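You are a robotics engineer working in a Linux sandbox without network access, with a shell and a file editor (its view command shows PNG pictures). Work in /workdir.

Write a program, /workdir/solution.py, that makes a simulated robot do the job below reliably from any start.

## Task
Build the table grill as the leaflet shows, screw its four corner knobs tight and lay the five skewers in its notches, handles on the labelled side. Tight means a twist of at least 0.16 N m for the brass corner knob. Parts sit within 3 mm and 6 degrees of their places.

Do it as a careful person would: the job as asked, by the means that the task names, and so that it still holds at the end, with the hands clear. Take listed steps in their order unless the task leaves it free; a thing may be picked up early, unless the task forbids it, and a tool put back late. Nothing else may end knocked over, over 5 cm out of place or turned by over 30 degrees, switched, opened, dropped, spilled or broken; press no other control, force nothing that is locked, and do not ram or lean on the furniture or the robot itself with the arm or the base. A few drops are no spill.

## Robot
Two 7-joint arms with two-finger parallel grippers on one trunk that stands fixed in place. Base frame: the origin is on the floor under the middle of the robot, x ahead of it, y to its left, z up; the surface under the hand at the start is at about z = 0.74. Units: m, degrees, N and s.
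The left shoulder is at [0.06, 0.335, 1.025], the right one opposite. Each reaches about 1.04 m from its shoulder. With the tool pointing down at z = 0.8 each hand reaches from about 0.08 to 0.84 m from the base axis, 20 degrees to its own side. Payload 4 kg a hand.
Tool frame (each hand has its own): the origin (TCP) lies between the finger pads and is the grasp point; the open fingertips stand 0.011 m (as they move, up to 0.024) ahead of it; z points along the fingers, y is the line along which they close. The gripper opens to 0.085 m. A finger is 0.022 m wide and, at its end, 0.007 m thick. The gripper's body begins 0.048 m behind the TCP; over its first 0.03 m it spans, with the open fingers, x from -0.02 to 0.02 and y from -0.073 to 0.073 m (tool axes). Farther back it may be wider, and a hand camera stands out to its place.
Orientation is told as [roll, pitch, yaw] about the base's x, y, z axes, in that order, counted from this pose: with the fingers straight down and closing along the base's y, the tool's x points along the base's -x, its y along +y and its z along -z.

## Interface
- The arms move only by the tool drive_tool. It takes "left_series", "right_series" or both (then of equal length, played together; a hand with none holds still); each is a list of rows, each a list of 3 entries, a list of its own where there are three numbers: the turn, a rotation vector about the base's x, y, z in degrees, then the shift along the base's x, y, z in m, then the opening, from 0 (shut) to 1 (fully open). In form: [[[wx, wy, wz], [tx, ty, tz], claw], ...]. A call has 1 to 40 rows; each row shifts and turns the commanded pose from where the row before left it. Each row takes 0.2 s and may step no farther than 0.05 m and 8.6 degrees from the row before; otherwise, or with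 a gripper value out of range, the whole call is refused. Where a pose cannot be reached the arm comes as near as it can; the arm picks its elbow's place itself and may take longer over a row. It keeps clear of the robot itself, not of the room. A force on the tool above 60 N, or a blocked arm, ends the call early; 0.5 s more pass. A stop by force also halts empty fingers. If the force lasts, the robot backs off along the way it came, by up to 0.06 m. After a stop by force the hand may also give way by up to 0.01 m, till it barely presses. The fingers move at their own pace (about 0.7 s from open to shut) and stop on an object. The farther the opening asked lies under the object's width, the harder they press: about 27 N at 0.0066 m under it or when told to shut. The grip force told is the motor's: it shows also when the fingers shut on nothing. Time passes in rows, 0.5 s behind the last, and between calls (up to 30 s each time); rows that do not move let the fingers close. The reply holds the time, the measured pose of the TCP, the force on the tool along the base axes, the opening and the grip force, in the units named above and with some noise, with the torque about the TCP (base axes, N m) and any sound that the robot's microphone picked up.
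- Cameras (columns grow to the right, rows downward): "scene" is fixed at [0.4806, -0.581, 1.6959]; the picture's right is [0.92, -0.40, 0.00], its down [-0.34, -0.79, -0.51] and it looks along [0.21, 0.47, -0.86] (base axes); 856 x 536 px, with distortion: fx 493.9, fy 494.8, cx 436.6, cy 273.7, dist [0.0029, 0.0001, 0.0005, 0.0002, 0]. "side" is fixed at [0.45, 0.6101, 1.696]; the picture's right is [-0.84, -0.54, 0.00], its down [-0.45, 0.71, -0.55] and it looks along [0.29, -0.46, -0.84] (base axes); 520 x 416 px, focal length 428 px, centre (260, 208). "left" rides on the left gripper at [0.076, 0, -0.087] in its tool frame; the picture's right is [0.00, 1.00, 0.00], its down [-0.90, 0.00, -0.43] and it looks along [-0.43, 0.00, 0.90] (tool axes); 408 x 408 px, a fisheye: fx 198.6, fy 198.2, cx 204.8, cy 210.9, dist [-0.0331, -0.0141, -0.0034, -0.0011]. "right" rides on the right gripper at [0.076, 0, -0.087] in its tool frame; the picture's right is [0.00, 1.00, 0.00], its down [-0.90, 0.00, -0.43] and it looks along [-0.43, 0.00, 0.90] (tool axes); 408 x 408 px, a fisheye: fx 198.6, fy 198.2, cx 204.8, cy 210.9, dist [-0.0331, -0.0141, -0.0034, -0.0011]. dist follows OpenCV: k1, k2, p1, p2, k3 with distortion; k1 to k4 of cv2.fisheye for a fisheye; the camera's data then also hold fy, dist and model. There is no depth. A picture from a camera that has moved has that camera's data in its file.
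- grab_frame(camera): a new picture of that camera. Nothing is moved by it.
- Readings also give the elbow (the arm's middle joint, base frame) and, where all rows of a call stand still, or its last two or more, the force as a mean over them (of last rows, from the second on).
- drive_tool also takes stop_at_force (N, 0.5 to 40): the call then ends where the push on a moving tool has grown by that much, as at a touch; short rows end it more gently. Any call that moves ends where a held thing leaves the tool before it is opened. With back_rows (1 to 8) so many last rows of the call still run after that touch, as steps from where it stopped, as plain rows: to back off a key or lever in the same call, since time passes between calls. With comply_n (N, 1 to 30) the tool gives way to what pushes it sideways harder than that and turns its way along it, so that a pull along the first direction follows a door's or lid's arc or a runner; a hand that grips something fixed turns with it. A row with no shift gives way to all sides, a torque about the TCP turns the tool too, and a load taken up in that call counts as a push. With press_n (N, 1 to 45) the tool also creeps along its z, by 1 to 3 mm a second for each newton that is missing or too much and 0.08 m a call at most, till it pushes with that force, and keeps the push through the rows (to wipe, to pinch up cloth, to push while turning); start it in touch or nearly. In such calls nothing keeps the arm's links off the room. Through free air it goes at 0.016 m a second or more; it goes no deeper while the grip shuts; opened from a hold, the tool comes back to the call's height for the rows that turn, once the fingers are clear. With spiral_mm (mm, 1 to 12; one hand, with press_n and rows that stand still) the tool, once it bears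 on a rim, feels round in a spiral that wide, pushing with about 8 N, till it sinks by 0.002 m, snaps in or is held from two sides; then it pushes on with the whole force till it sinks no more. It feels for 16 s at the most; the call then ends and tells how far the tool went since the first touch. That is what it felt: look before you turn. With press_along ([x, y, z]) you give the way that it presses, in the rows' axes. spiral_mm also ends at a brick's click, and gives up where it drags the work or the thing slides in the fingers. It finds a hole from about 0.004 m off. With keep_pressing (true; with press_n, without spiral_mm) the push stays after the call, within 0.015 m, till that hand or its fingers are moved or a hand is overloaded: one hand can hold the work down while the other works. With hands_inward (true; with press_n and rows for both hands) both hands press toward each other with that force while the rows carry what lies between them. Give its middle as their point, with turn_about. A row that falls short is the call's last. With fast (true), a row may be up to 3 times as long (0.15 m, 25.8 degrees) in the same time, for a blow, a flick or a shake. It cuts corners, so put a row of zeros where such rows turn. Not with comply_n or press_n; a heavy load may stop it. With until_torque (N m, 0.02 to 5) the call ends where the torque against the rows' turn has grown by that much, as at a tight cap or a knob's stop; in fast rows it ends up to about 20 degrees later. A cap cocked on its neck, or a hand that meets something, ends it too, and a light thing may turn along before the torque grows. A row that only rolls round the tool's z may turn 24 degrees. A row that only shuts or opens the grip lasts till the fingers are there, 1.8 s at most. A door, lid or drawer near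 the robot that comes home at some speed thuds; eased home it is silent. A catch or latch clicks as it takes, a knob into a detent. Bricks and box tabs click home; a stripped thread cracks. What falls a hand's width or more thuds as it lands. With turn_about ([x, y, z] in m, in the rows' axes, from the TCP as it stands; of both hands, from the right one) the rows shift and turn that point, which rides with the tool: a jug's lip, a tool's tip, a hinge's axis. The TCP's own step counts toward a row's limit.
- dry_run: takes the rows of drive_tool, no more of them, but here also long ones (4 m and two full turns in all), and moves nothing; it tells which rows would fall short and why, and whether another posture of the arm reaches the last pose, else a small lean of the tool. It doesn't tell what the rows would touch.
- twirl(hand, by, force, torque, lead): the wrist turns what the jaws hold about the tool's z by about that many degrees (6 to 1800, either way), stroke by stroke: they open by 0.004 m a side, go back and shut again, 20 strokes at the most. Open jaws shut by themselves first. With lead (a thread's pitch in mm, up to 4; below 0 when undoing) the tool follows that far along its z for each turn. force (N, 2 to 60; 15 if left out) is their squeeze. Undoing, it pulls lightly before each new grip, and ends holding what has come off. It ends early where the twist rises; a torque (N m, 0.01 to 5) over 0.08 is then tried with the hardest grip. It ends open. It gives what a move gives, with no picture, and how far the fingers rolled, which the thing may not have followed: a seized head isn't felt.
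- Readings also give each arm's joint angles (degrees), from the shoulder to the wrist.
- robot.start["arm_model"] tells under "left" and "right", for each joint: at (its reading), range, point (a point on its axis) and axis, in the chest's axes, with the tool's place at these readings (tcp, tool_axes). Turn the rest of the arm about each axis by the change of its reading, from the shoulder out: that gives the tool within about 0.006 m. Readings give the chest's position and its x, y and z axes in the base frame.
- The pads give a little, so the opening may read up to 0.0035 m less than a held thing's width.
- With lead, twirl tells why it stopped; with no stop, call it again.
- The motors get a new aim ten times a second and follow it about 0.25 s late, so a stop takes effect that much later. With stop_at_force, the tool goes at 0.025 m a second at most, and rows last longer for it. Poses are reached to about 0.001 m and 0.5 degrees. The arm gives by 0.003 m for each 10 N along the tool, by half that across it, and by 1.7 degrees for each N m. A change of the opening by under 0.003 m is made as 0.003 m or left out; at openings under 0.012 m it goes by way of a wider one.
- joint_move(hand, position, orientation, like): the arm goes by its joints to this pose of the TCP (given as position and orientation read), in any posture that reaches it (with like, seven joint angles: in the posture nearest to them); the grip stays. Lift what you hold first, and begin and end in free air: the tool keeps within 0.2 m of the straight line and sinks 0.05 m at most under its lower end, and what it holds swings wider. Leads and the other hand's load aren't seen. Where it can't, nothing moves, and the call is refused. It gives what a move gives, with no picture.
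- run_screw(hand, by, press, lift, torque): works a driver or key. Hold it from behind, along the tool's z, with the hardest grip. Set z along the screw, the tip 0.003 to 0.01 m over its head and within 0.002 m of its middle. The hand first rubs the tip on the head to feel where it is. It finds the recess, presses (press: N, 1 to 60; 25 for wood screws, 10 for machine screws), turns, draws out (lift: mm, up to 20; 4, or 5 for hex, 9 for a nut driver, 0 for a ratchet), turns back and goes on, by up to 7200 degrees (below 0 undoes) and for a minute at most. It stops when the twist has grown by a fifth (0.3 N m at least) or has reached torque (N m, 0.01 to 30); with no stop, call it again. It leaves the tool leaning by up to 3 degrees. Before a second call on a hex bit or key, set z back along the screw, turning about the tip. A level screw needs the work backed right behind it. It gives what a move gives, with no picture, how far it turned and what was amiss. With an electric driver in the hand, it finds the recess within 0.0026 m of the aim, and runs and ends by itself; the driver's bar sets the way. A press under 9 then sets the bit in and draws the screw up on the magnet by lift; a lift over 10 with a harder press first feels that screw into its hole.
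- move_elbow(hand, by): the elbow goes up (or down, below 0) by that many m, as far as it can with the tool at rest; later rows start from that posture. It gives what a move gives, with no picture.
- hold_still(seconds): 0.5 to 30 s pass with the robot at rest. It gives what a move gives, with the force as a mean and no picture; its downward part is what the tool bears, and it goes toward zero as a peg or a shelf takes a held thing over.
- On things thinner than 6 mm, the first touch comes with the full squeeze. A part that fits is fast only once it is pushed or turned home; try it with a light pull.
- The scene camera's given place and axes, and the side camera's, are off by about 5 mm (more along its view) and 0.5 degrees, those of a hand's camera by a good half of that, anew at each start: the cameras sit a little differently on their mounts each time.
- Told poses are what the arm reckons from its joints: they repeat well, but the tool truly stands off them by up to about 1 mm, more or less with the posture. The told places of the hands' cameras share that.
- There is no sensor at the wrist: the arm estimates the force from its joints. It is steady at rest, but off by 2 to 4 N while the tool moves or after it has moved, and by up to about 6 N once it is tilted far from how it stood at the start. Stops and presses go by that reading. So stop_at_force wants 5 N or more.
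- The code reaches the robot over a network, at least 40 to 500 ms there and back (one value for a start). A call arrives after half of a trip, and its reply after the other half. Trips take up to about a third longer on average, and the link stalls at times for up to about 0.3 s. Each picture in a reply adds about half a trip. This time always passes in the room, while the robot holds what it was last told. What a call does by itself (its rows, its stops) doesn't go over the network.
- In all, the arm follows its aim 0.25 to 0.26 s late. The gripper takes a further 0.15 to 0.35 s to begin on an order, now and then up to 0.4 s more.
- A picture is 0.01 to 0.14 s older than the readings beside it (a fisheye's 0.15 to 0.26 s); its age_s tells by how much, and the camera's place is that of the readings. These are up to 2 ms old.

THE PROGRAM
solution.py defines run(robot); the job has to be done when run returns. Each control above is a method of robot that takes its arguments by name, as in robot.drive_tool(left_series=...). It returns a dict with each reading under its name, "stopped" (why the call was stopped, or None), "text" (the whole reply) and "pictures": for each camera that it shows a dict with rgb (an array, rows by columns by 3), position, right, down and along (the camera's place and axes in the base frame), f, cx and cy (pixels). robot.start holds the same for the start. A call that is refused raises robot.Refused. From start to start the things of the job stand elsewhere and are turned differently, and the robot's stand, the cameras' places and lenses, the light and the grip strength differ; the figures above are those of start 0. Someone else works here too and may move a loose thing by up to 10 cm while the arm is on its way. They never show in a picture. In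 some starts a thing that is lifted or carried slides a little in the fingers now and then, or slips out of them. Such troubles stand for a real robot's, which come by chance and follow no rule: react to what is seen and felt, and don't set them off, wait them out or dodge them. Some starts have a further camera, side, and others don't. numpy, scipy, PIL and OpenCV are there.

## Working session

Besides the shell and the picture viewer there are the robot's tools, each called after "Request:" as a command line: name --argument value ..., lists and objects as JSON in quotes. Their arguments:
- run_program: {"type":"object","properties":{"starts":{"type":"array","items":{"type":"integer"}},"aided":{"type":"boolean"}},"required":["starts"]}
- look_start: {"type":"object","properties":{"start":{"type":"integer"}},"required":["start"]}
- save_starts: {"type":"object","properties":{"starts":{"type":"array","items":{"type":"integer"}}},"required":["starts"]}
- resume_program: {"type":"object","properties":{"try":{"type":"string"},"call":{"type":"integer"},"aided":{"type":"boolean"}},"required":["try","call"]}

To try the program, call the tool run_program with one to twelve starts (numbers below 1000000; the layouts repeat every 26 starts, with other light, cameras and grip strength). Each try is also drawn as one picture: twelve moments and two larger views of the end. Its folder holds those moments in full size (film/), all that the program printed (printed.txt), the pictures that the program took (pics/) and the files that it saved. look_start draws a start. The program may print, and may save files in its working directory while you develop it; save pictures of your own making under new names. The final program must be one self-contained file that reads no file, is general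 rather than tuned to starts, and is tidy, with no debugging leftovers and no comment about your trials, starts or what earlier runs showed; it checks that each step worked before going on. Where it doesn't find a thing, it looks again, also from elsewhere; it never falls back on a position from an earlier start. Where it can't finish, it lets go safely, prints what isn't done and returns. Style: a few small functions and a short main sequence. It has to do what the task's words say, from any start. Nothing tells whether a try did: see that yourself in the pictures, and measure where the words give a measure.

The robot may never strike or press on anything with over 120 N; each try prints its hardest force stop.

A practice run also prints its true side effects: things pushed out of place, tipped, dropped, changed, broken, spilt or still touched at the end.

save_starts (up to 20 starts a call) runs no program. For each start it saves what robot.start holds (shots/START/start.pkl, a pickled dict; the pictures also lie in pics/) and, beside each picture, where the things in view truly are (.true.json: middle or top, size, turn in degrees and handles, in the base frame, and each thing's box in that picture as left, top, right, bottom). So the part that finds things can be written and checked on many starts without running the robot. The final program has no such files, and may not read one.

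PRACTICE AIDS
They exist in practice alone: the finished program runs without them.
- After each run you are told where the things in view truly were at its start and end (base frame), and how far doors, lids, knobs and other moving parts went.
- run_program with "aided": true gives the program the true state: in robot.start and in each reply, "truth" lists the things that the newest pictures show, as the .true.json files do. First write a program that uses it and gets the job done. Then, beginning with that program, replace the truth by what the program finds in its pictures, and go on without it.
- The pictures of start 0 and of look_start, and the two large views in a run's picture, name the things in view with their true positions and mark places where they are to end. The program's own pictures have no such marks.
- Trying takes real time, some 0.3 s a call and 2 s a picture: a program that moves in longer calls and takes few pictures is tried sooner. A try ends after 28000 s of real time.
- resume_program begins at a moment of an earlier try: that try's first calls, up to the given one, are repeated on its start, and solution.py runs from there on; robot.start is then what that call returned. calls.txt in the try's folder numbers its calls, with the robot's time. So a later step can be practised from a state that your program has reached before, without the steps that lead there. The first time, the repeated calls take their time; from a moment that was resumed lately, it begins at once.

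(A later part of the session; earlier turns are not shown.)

```bash
cd /workdir && python3 - <<'E'
import glob,cv2,numpy as np
ims=[]
for s,k in ((78,-2),(91,-3),(83,-2),(86,-3),(89,-2),(99,-2)):
    fs=sorted(glob.glob(f'/workdir/runs/029_start{s}/pics/*.png'),key=lambda f:int(f.split('/')[-1].split('_')[0]))
    im=cv2.resize(cv2.imread(fs[k])[30:340,40:370],None,fx=1.5,fy=1.5,interpolation=cv2.INTER_CUBIC); cv2.putText(im,str(s),(5,25),0,0.9,(0,255,255),2); ims.append(im)
cv2.imwrite('/workdir/tmp/z.png',np.vstack([np.hstack(ims[:3]),np.hstack(ims[3:])]))
E
for s in 76 80 86 89 93 96 99; do echo "== $s"; grep -v "travel\|merits\|shut in" runs/029_start$s/log.txt | grep -A6 "STAGED DROP \(long\|end\)" | grep "DROP\|found\|plan" | cut -c11-120; done
```

```text
== 76
p79 STAGED DROP long wall 11 [680.  78. 924.]
p82   found long wall [643.  61. 775.] 
p82 plan long wall left 45.9 False [643.  61. 775.] lean 90 slant 0 [569. 237. 741.]
p84 plan long wall right 46.8 False [642.  62. 774.] lean 90 slant 0 [569. 238. 741.]
p110 STAGED DROP end wall 10 [627. -73. 926.]
p113   found end wall [592. -60. 761.] 
p113 plan end wall right 0.7 True [597. -49. 769.] lean 15 slant 29 
p115 plan end wall right 1.1 True [597. -49. 769.] lean 15 slant 43 
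== 80
p62 STAGED DROP long wall 12 [ 546.   41. 1076.]
p65   found long wall [582.  36. 800.] 
p65 plan long wall right 3.2 True [670. 197. 777.] lean 44 slant 0 
p67 plan long wall right 3.2 True [670. 197. 778.] lean 44 slant 0 
p108 STAGED DROP end wall 12 [677.  56. 917.]
p121   found end wall [820. 209. 747.] 
p121 plan end wall left 6.8 False [818. 215. 759.] lean 30 slant 39 [520. 473. 741.]
== 86
p89 STAGED DROP long wall 11 [662. 130. 924.]
p92   found long wall [605. 132. 769.] 
p92 plan end wall left 3.5 False [564. -51. 768.] lean 0 slant 15 [543. 442. 741.]
p94 plan end wall left 3.3 False [565. -51. 769.] lean 0 slant 15 [553. 421. 741.]
p95 STAGED DROP end wall 9 [567. 193. 909.]
p98   found end wall [562. 363. 738.] 
p98 plan end wall left 2.4 False [553. 115. 779.] lean 0 slant 0 [580. 496. 741.]
p100 plan end wall left 2.7 False [554. 114. 778.] lean 15 slant 0 [677. 499. 741.]
== 89
p210 STAGED DROP long wall 7 [668. 247. 809.]
p213   found long wall [662. 247. 778.] 
p213 plan long wall left 0.3 True [662. 247. 778.] lean 11 slant 0 
p215 plan long wall left 0.5 True [662. 247. 778.] lean 11 slant 0 
p259 STAGED DROP end wall 11 [665. 104. 920.]
p262   found end wall [645. 178. 761.] 
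p262 plan end wall left 0.4 True [644. 167. 769.] lean 15 slant 0 
p264 plan end wall left 0.4 True [643. 167. 769.] lean 15 slant 0 
== 93
p48 STAGED DROP long wall 7 [669. 346. 809.]
p51   found long wall [673. 345. 778.] 
p51 plan long wall left 8.0 True [670. 398. 777.] lean 44 slant 0 
p53 plan long wall left 8.0 True [669. 398. 778.] lean 44 slant 0 
p78 STAGED DROP end wall 6 [534. 264. 797.]
p81   found end wall [525. 256. 762.] 
p81 plan end wall left 0.3 True [527. 267. 770.] lean 15 slant 0 
p83 plan end wall left 0.6 True [527. 267. 769.] lean 15 slant 0 
== 96
p45 STAGED DROP long wall 12 [ 526.   68. 1076.]
p48   found long wall [516.  86. 754.] 
p48 plan long wall right 4.7 True [670. 248. 777.] lean 44 slant 0 
p50 plan long wall right 4.6 True [669. 247. 777.] lean 44 slant 0 
== 99
```

View /workdir/tmp/z.png

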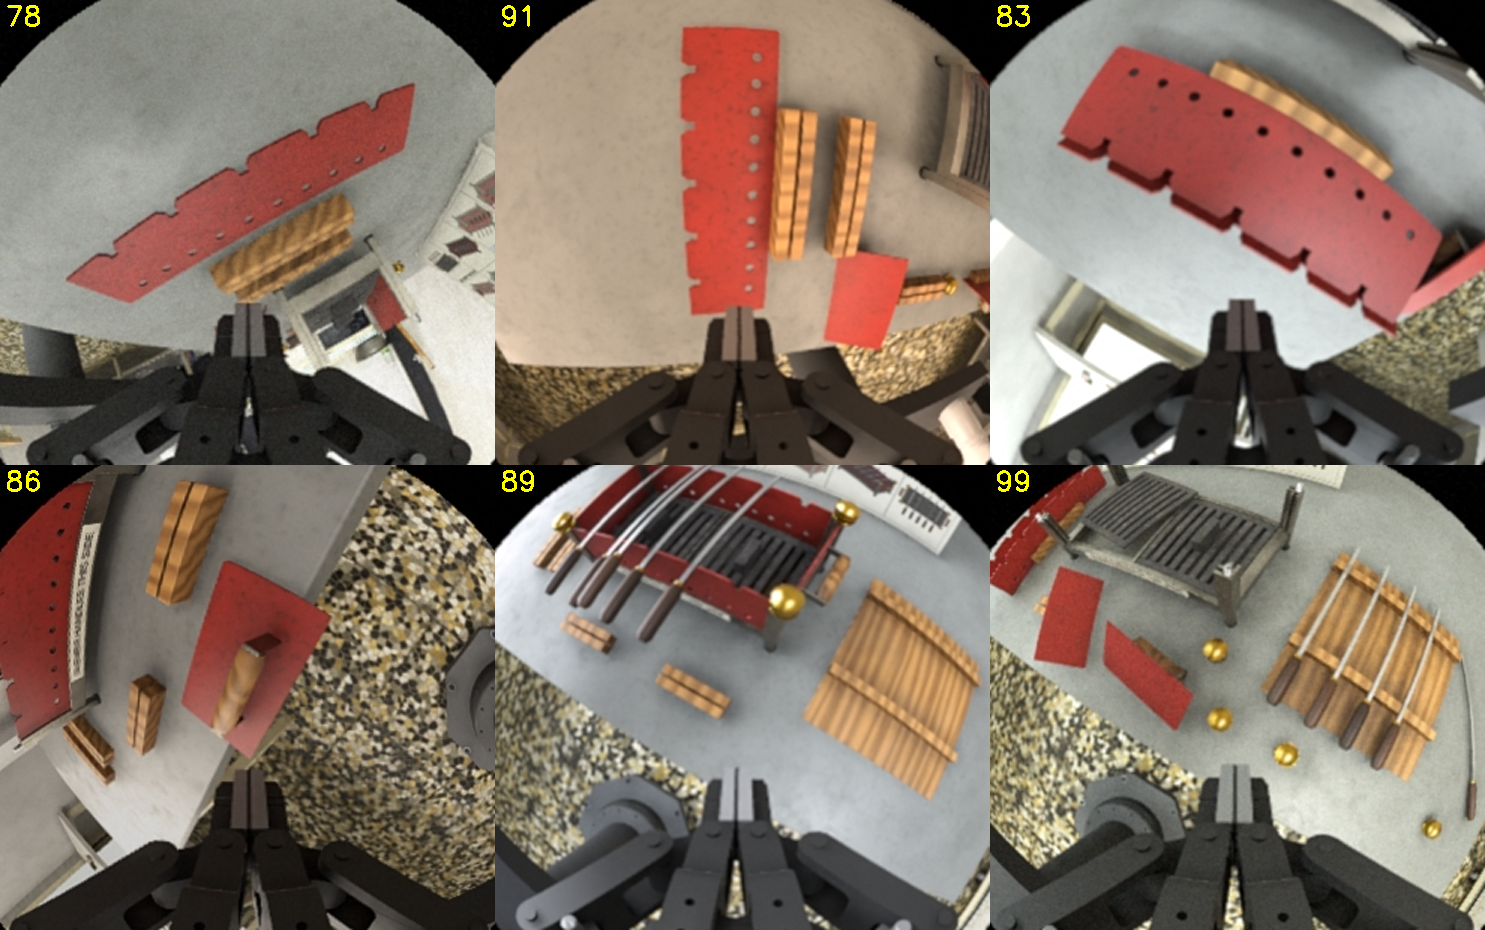

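```bash
cd /workdir && g(){ grep -v "travel\|merits\|shut in\|line up\|slid \| pan " runs/029_start$1/log.txt | cut -c1-5,11-125; }; g 76 | grep -A17 "STAGED DROP long" | tail -14; echo; g 80 | grep -A30 "STAGED DROP long" | grep "plan\|While" | tail -5;  echo; g 86 | awk '$1>700' | grep "plan end\|While" | sed -n '1,8p'
```

```text
 574 p82 plan long wall left 45.9 False [643.  61. 775.] lean 90 slant 0 [569. 237. 741.]
 589 p84   refined 1.11 1.02 long wall [642.  62. 774.] 
 589 p84 plan long wall right 46.8 False [642.  62. 774.] lean 90 slant 0 [569. 238. 741.]
 605 p85   refined 1.04 0.96 long wall [643.  63. 774.] 
 614 p85   gap 0.0699 short [-0.1 -0.   0.3 -0.1  0.2  0.1]
 624 p85 plan long wall right 3.7 True [534. 238. 742.] lean 15 slant 58 
 630 p87   refined 1.09 1.19 long wall [534. 238. 740.] 
 630 p87 plan long wall right 3.9 True [534. 238. 740.] lean 15 slant 58 
 634 p88   refined 1.07 1.19 long wall [535. 238. 740.] 
 642 p88   gap 0.0177 short [-0.3 -0.4 -0.1 -0.2  0.2  0.1]
 654 p90   held long wall [661.  -5. 911.] 
 661 p92   held long wall [661.  -6. 891.] 
 665 p94   held long wall [661.  -6. 891.] 
 675 p96   held long wall [660.  -5. 883.] 

 424 p67 plan long wall right 3.2 True [670. 197. 778.] lean 44 slant 0 
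 493 p79 plan long wall right 7.1 True [582.  36. 800.] lean 15 slant 58 
 504 p81 plan long wall left 9.1 True [582.  35. 799.] lean 45 slant 41 
 579 p93 plan end wall right 0.4 True [ 553. -145.  777.] lean 15 slant 0 
 592 p95 plan end wall right 0.4 True [ 554. -147.  778.] lean 15 slant 0 

 709 p95 !! While fitting long wall 2: the end wall has slipped from the hand.
 717 p98 plan end wall left 2.4 False [553. 115. 779.] lean 0 slant 0 [580. 496. 741.]
 728 p100 plan end wall left 2.7 False [554. 114. 778.] lean 15 slant 0 [677. 499. 741.]
 806 p104 !! While fitting long wall 2: the right arm stopped short: stopped in row 1 (right hand): the held thing left 
 808 p104 !! While fitting long wall 2: the right arm stopped short: stopped in row 3 (right hand): the held thing left 
 983 p127 plan end wall left 6.0 False [667. 527. 759.] lean 0 slant 15 [569. 525. 741.]
 996 p129 plan end wall left 6.0 False [667. 526. 759.] lean 0 slant 15 [576. 492. 741.]
1021 p130 plan end wall left 3.8 True [554. 511. 759.] lean 30 slant 51 
```

```bash
cd /workdir && awk '$1>1880 && $1<1935' runs/029_start80/log.txt | grep " gap " | cut -c1-60; for f in runs/02[78]_*/log.txt; do grep -A3 "refined.*skewer" $f | grep " gap " ; done | awk '{for(i=1;i<=NF;i++) if($i=="gap") print substr($(i+1),1,6)}' | sort | uniq -c | tr -s ' ' | tr '\n' ';'; echo; grep -v "travel\|merits\|shut in\|line up\|slid \| pan " runs/029_start86/log.txt | awk '$1>1030 && $1<1200' | cut -c1-5,11-115 | head -24
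```

```text
1898 c351 p202   gap 0.0148 short [-0.4 -0.4  0.1 -0.1 -0.  
1929 c356 p208   gap 0.0046 short [0.2 0.4 0.4 0.1 0.4 0. ]
 67 0.0043; 49 0.0044; 13 0.0045; 3 0.0047; 5 0.0048; 5 0.0148;
1034 p133   refined 1.31 1.35 end wall [548. 516. 747.] 
1043 p133   gap 0.0196 short [-0.3  0.8 -0.1  0.   0.1  0.2]
1058 p135   held end wall [ 698. -107.  911.] 
1063 p137   held end wall [ 700. -107.  914.] 
1071 p139   held end wall [ 701. -107.  890.] 
1081 p141   held end wall [ 701. -107.  881.] 
1081 p141   feet [66.3 66.5] [-0.2  0.1  0.4  0.2  0.1  0.7] [2.3, -1.6, -2.3]
1100 p144   refined 1.05 1.09 end wall [ 702. -108.  817.] 
1100 p144 misfit end wall 0.63
1100 p144 !! While fitting end wall 2: there is no way to move the end wall.
1112 p147     end wall 1.18 1.18 1.18 0.34
1112 p147   found end wall [564. 362. 756.] 
1112 p147 plan end wall left 13.5 False [564. 362. 742.] lean 90 slant 0 [515.  13. 741.]
1124 p149   refined 1.16 1.06 end wall [565. 363. 755.] 
1124 p149 plan end wall left 13.6 False [565. 363. 741.] lean 90 slant 0 [515.  14. 741.]
1132 p150   refined 1.20 1.25 end wall [565. 363. 755.] 
1142 p150   gap 0.0696 short [ 1.1 -0.3  0.  -0.2  0.5 -0.3]
1152 p150 plan end wall left 5.2 True [480.  14. 742.] lean 0 slant 60 
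1157 p152   refined 1.16 1.05 end wall [481.  15. 755.] 
1157 p152 plan end wall left 5.7 True [481.  15. 741.] lean 0 slant 60 
1160 p153   refined 1.20 1.26 end wall [481.  15. 755.] 
1167 p153 !! While fitting end wall 2: the fingers met something on the way to the end wall.
1169 p153 plan end wall left 6.8 True [481.  15. 741.] lean 0 slant 60 
1175 p155   refined 1.04 0.93 end wall [481.  15. 755.] 
```

```bash
cd /workdir; ls; wc -l src/*; cat build.sh; diff -r src bak_src28 | head -80
```

```text
bak_src25
bak_src27
bak_src28
build.sh
dev
pics
runs
shots
solution.py
src
start0
tmp
   210 src/a_geometry.py
   417 src/b_parts.py
   380 src/c_vision.py
   227 src/d_arms.py
   275 src/e_shop.py
   151 src/f_plan.py
   408 src/g_skills.py
  2068 total
#!/bin/bash
# ./build.sh dev [experiment.py]  |  ./build.sh final
cd /workdir
if [ "$1" = final ]; then cat src/[a-z]_*.py | grep -v '#dev$' > solution.py
else cat src/[a-z]_*.py dev/notes.py $2 > solution.py; fi
python3 -c "import ast;ast.parse(open('solution.py').read())"; python3 -m pyflakes solution.py 2>/dev/null | head
diff -r src/c_vision.py bak_src28/c_vision.py
149c149
<     """The twist that puts most edge points on edges, by a search that narrows down on its best samples."""
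---
>     """The twist that puts most edge points on edges, by a search that narrows down on its best trials."""
153,155c153,155
<         samples = np.vstack([best, best[random.integers(len(best), size=400)] + random.normal(size=(400, len(scatter))) @ scatter])
<         merit = sum(e.fit(samples) for e in edges) * (1 - 0.002 * norm(samples @ whiten) ** 2)
<         best = samples[np.argsort(-merit)[:12]]
---
>         trials = np.vstack([best, best[random.integers(len(best), size=400)] + random.normal(size=(400, len(scatter))) @ scatter])
>         merit = sum(e.fit(trials) for e in edges) * (1 - 0.002 * norm(trials @ whiten) ** 2)
>         best = trials[np.argsort(-merit)[:12]]
285,287c285,287
<         seeds = [(expected, 0), (self.climb(expected[None], spread, about=about), 0.04), *others]
<         fits = [fit_edges(self.kind, seed, self.views, self.solids, spread + 0.3 * (spread > 0), wobble, about) for seed, _ in seeds]
<         merits = [self.merit(fit) - handicap for fit, (_, handicap) in zip(fits, seeds)]
---
>         starts = [(expected, 0), (self.climb(expected[None], spread, about=about), 0.04), *others]
>         fits = [fit_edges(self.kind, start, self.views, self.solids, spread + 0.3 * (spread > 0), wobble, about) for start, _ in starts]
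>         merits = [self.merit(fit) - handicap for fit, (_, handicap) in zip(fits, starts)]
296,298c296,298
<     def follow(self, seeds, spread=None, rounds=16):
<         """A pose that the colours lead to from some seeds, set right by the edges."""
<         kind, pose = self.kind, self.climb(seeds, spread, rounds)
---
>     def trial(self, starts, spread=None, rounds=16):
>         """A pose that the colours lead to from some starts, set right by the edges."""
>         kind, pose = self.kind, self.climb(starts, spread, rounds)
318,319c318,319
<     def climb(self, seeds, spread=None, rounds=16, about=None):
<         """A random search from the best of some seeds, by twists along the axes of a frame on the thing."""
---
>     def climb(self, starts, spread=None, rounds=16, about=None):
>         """A random search from the best of some starts, by twists along the axes of a frame on the thing."""
321c321
<         poses, scores = seeds, self.scores(seeds)
---
>         poses, scores = starts, self.scores(starts)
326,328c326,328
<             samples = best[:, None].nudged(twists * (self.kind.spread if spread is None else spread)) @ about.inv()
<             scores = self.scores(samples)
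<             poses, scores = samples[np.arange(len(best)), scores.argmax(1)], scores.max(1)
---
>             trials = best[:, None].nudged(twists * (self.kind.spread if spread is None else spread)) @ about.inv()
>             scores = self.scores(trials)
>             poses, scores = trials[np.arange(len(best)), scores.argmax(1)], scores.max(1)
337c337
<         return self.follow(Pose.join([turns @ Pose(-kind.spot) + blob + shift for shift in shifts]))
---
>         return self.trial(Pose.join([turns @ Pose(-kind.spot) + blob + shift for shift in shifts]))
367c367
<     poses = [evidence.focus(pose @ kind.spot).follow(pose[None], 0.2 * kind.spread, 8) for pose in guesses]
---
>     trials = [evidence.focus(pose @ kind.spot).trial(pose[None], 0.2 * kind.spread, 8) for pose in guesses]
369c369
<         credits = [evidence.credit(pose) for pose in poses]
---
>         credits = [evidence.credit(pose) for pose in trials]
372,373c372,373
<             tried, poses = tried + blobs, poses + [evidence.search(blob) for blob in blobs]
<             credits = [evidence.credit(pose) for pose in poses]
---
>             tried, trials = tried + blobs, trials + [evidence.search(blob) for blob in blobs]
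>             credits = [evidence.credit(pose) for pose in trials]
377c377
<         best = poses.pop(np.argmax(credits))
---
>         best = trials.pop(np.argmax(credits))
diff -r src/d_arms.py bak_src28/d_arms.py
186,187c186,187
<         vias = max(ways, key=lambda way: way[0])[1]
<         note(2, 'travel', self.name, len(ways), len(vias), '%.3f' % max(w[0] for w in ways))  #dev
---
>         slack, vias = max(ways, key=lambda way: way[0])
>         note(2, 'travel', self.name, len(ways), len(vias), '%.3f' % slack)  #dev
diff -r src/e_shop.py bak_src28/e_shop.py
183,184c183,184
<         seeds = Pose(self.pan.pose.p + grid(np.arange(-0.12, 0.13, 0.012), np.arange(-0.12, 0.13, 0.012), [0]))
<         self.bench = Thing(BENCH, Evidence(BENCH, views, self.things).climb(seeds))
```

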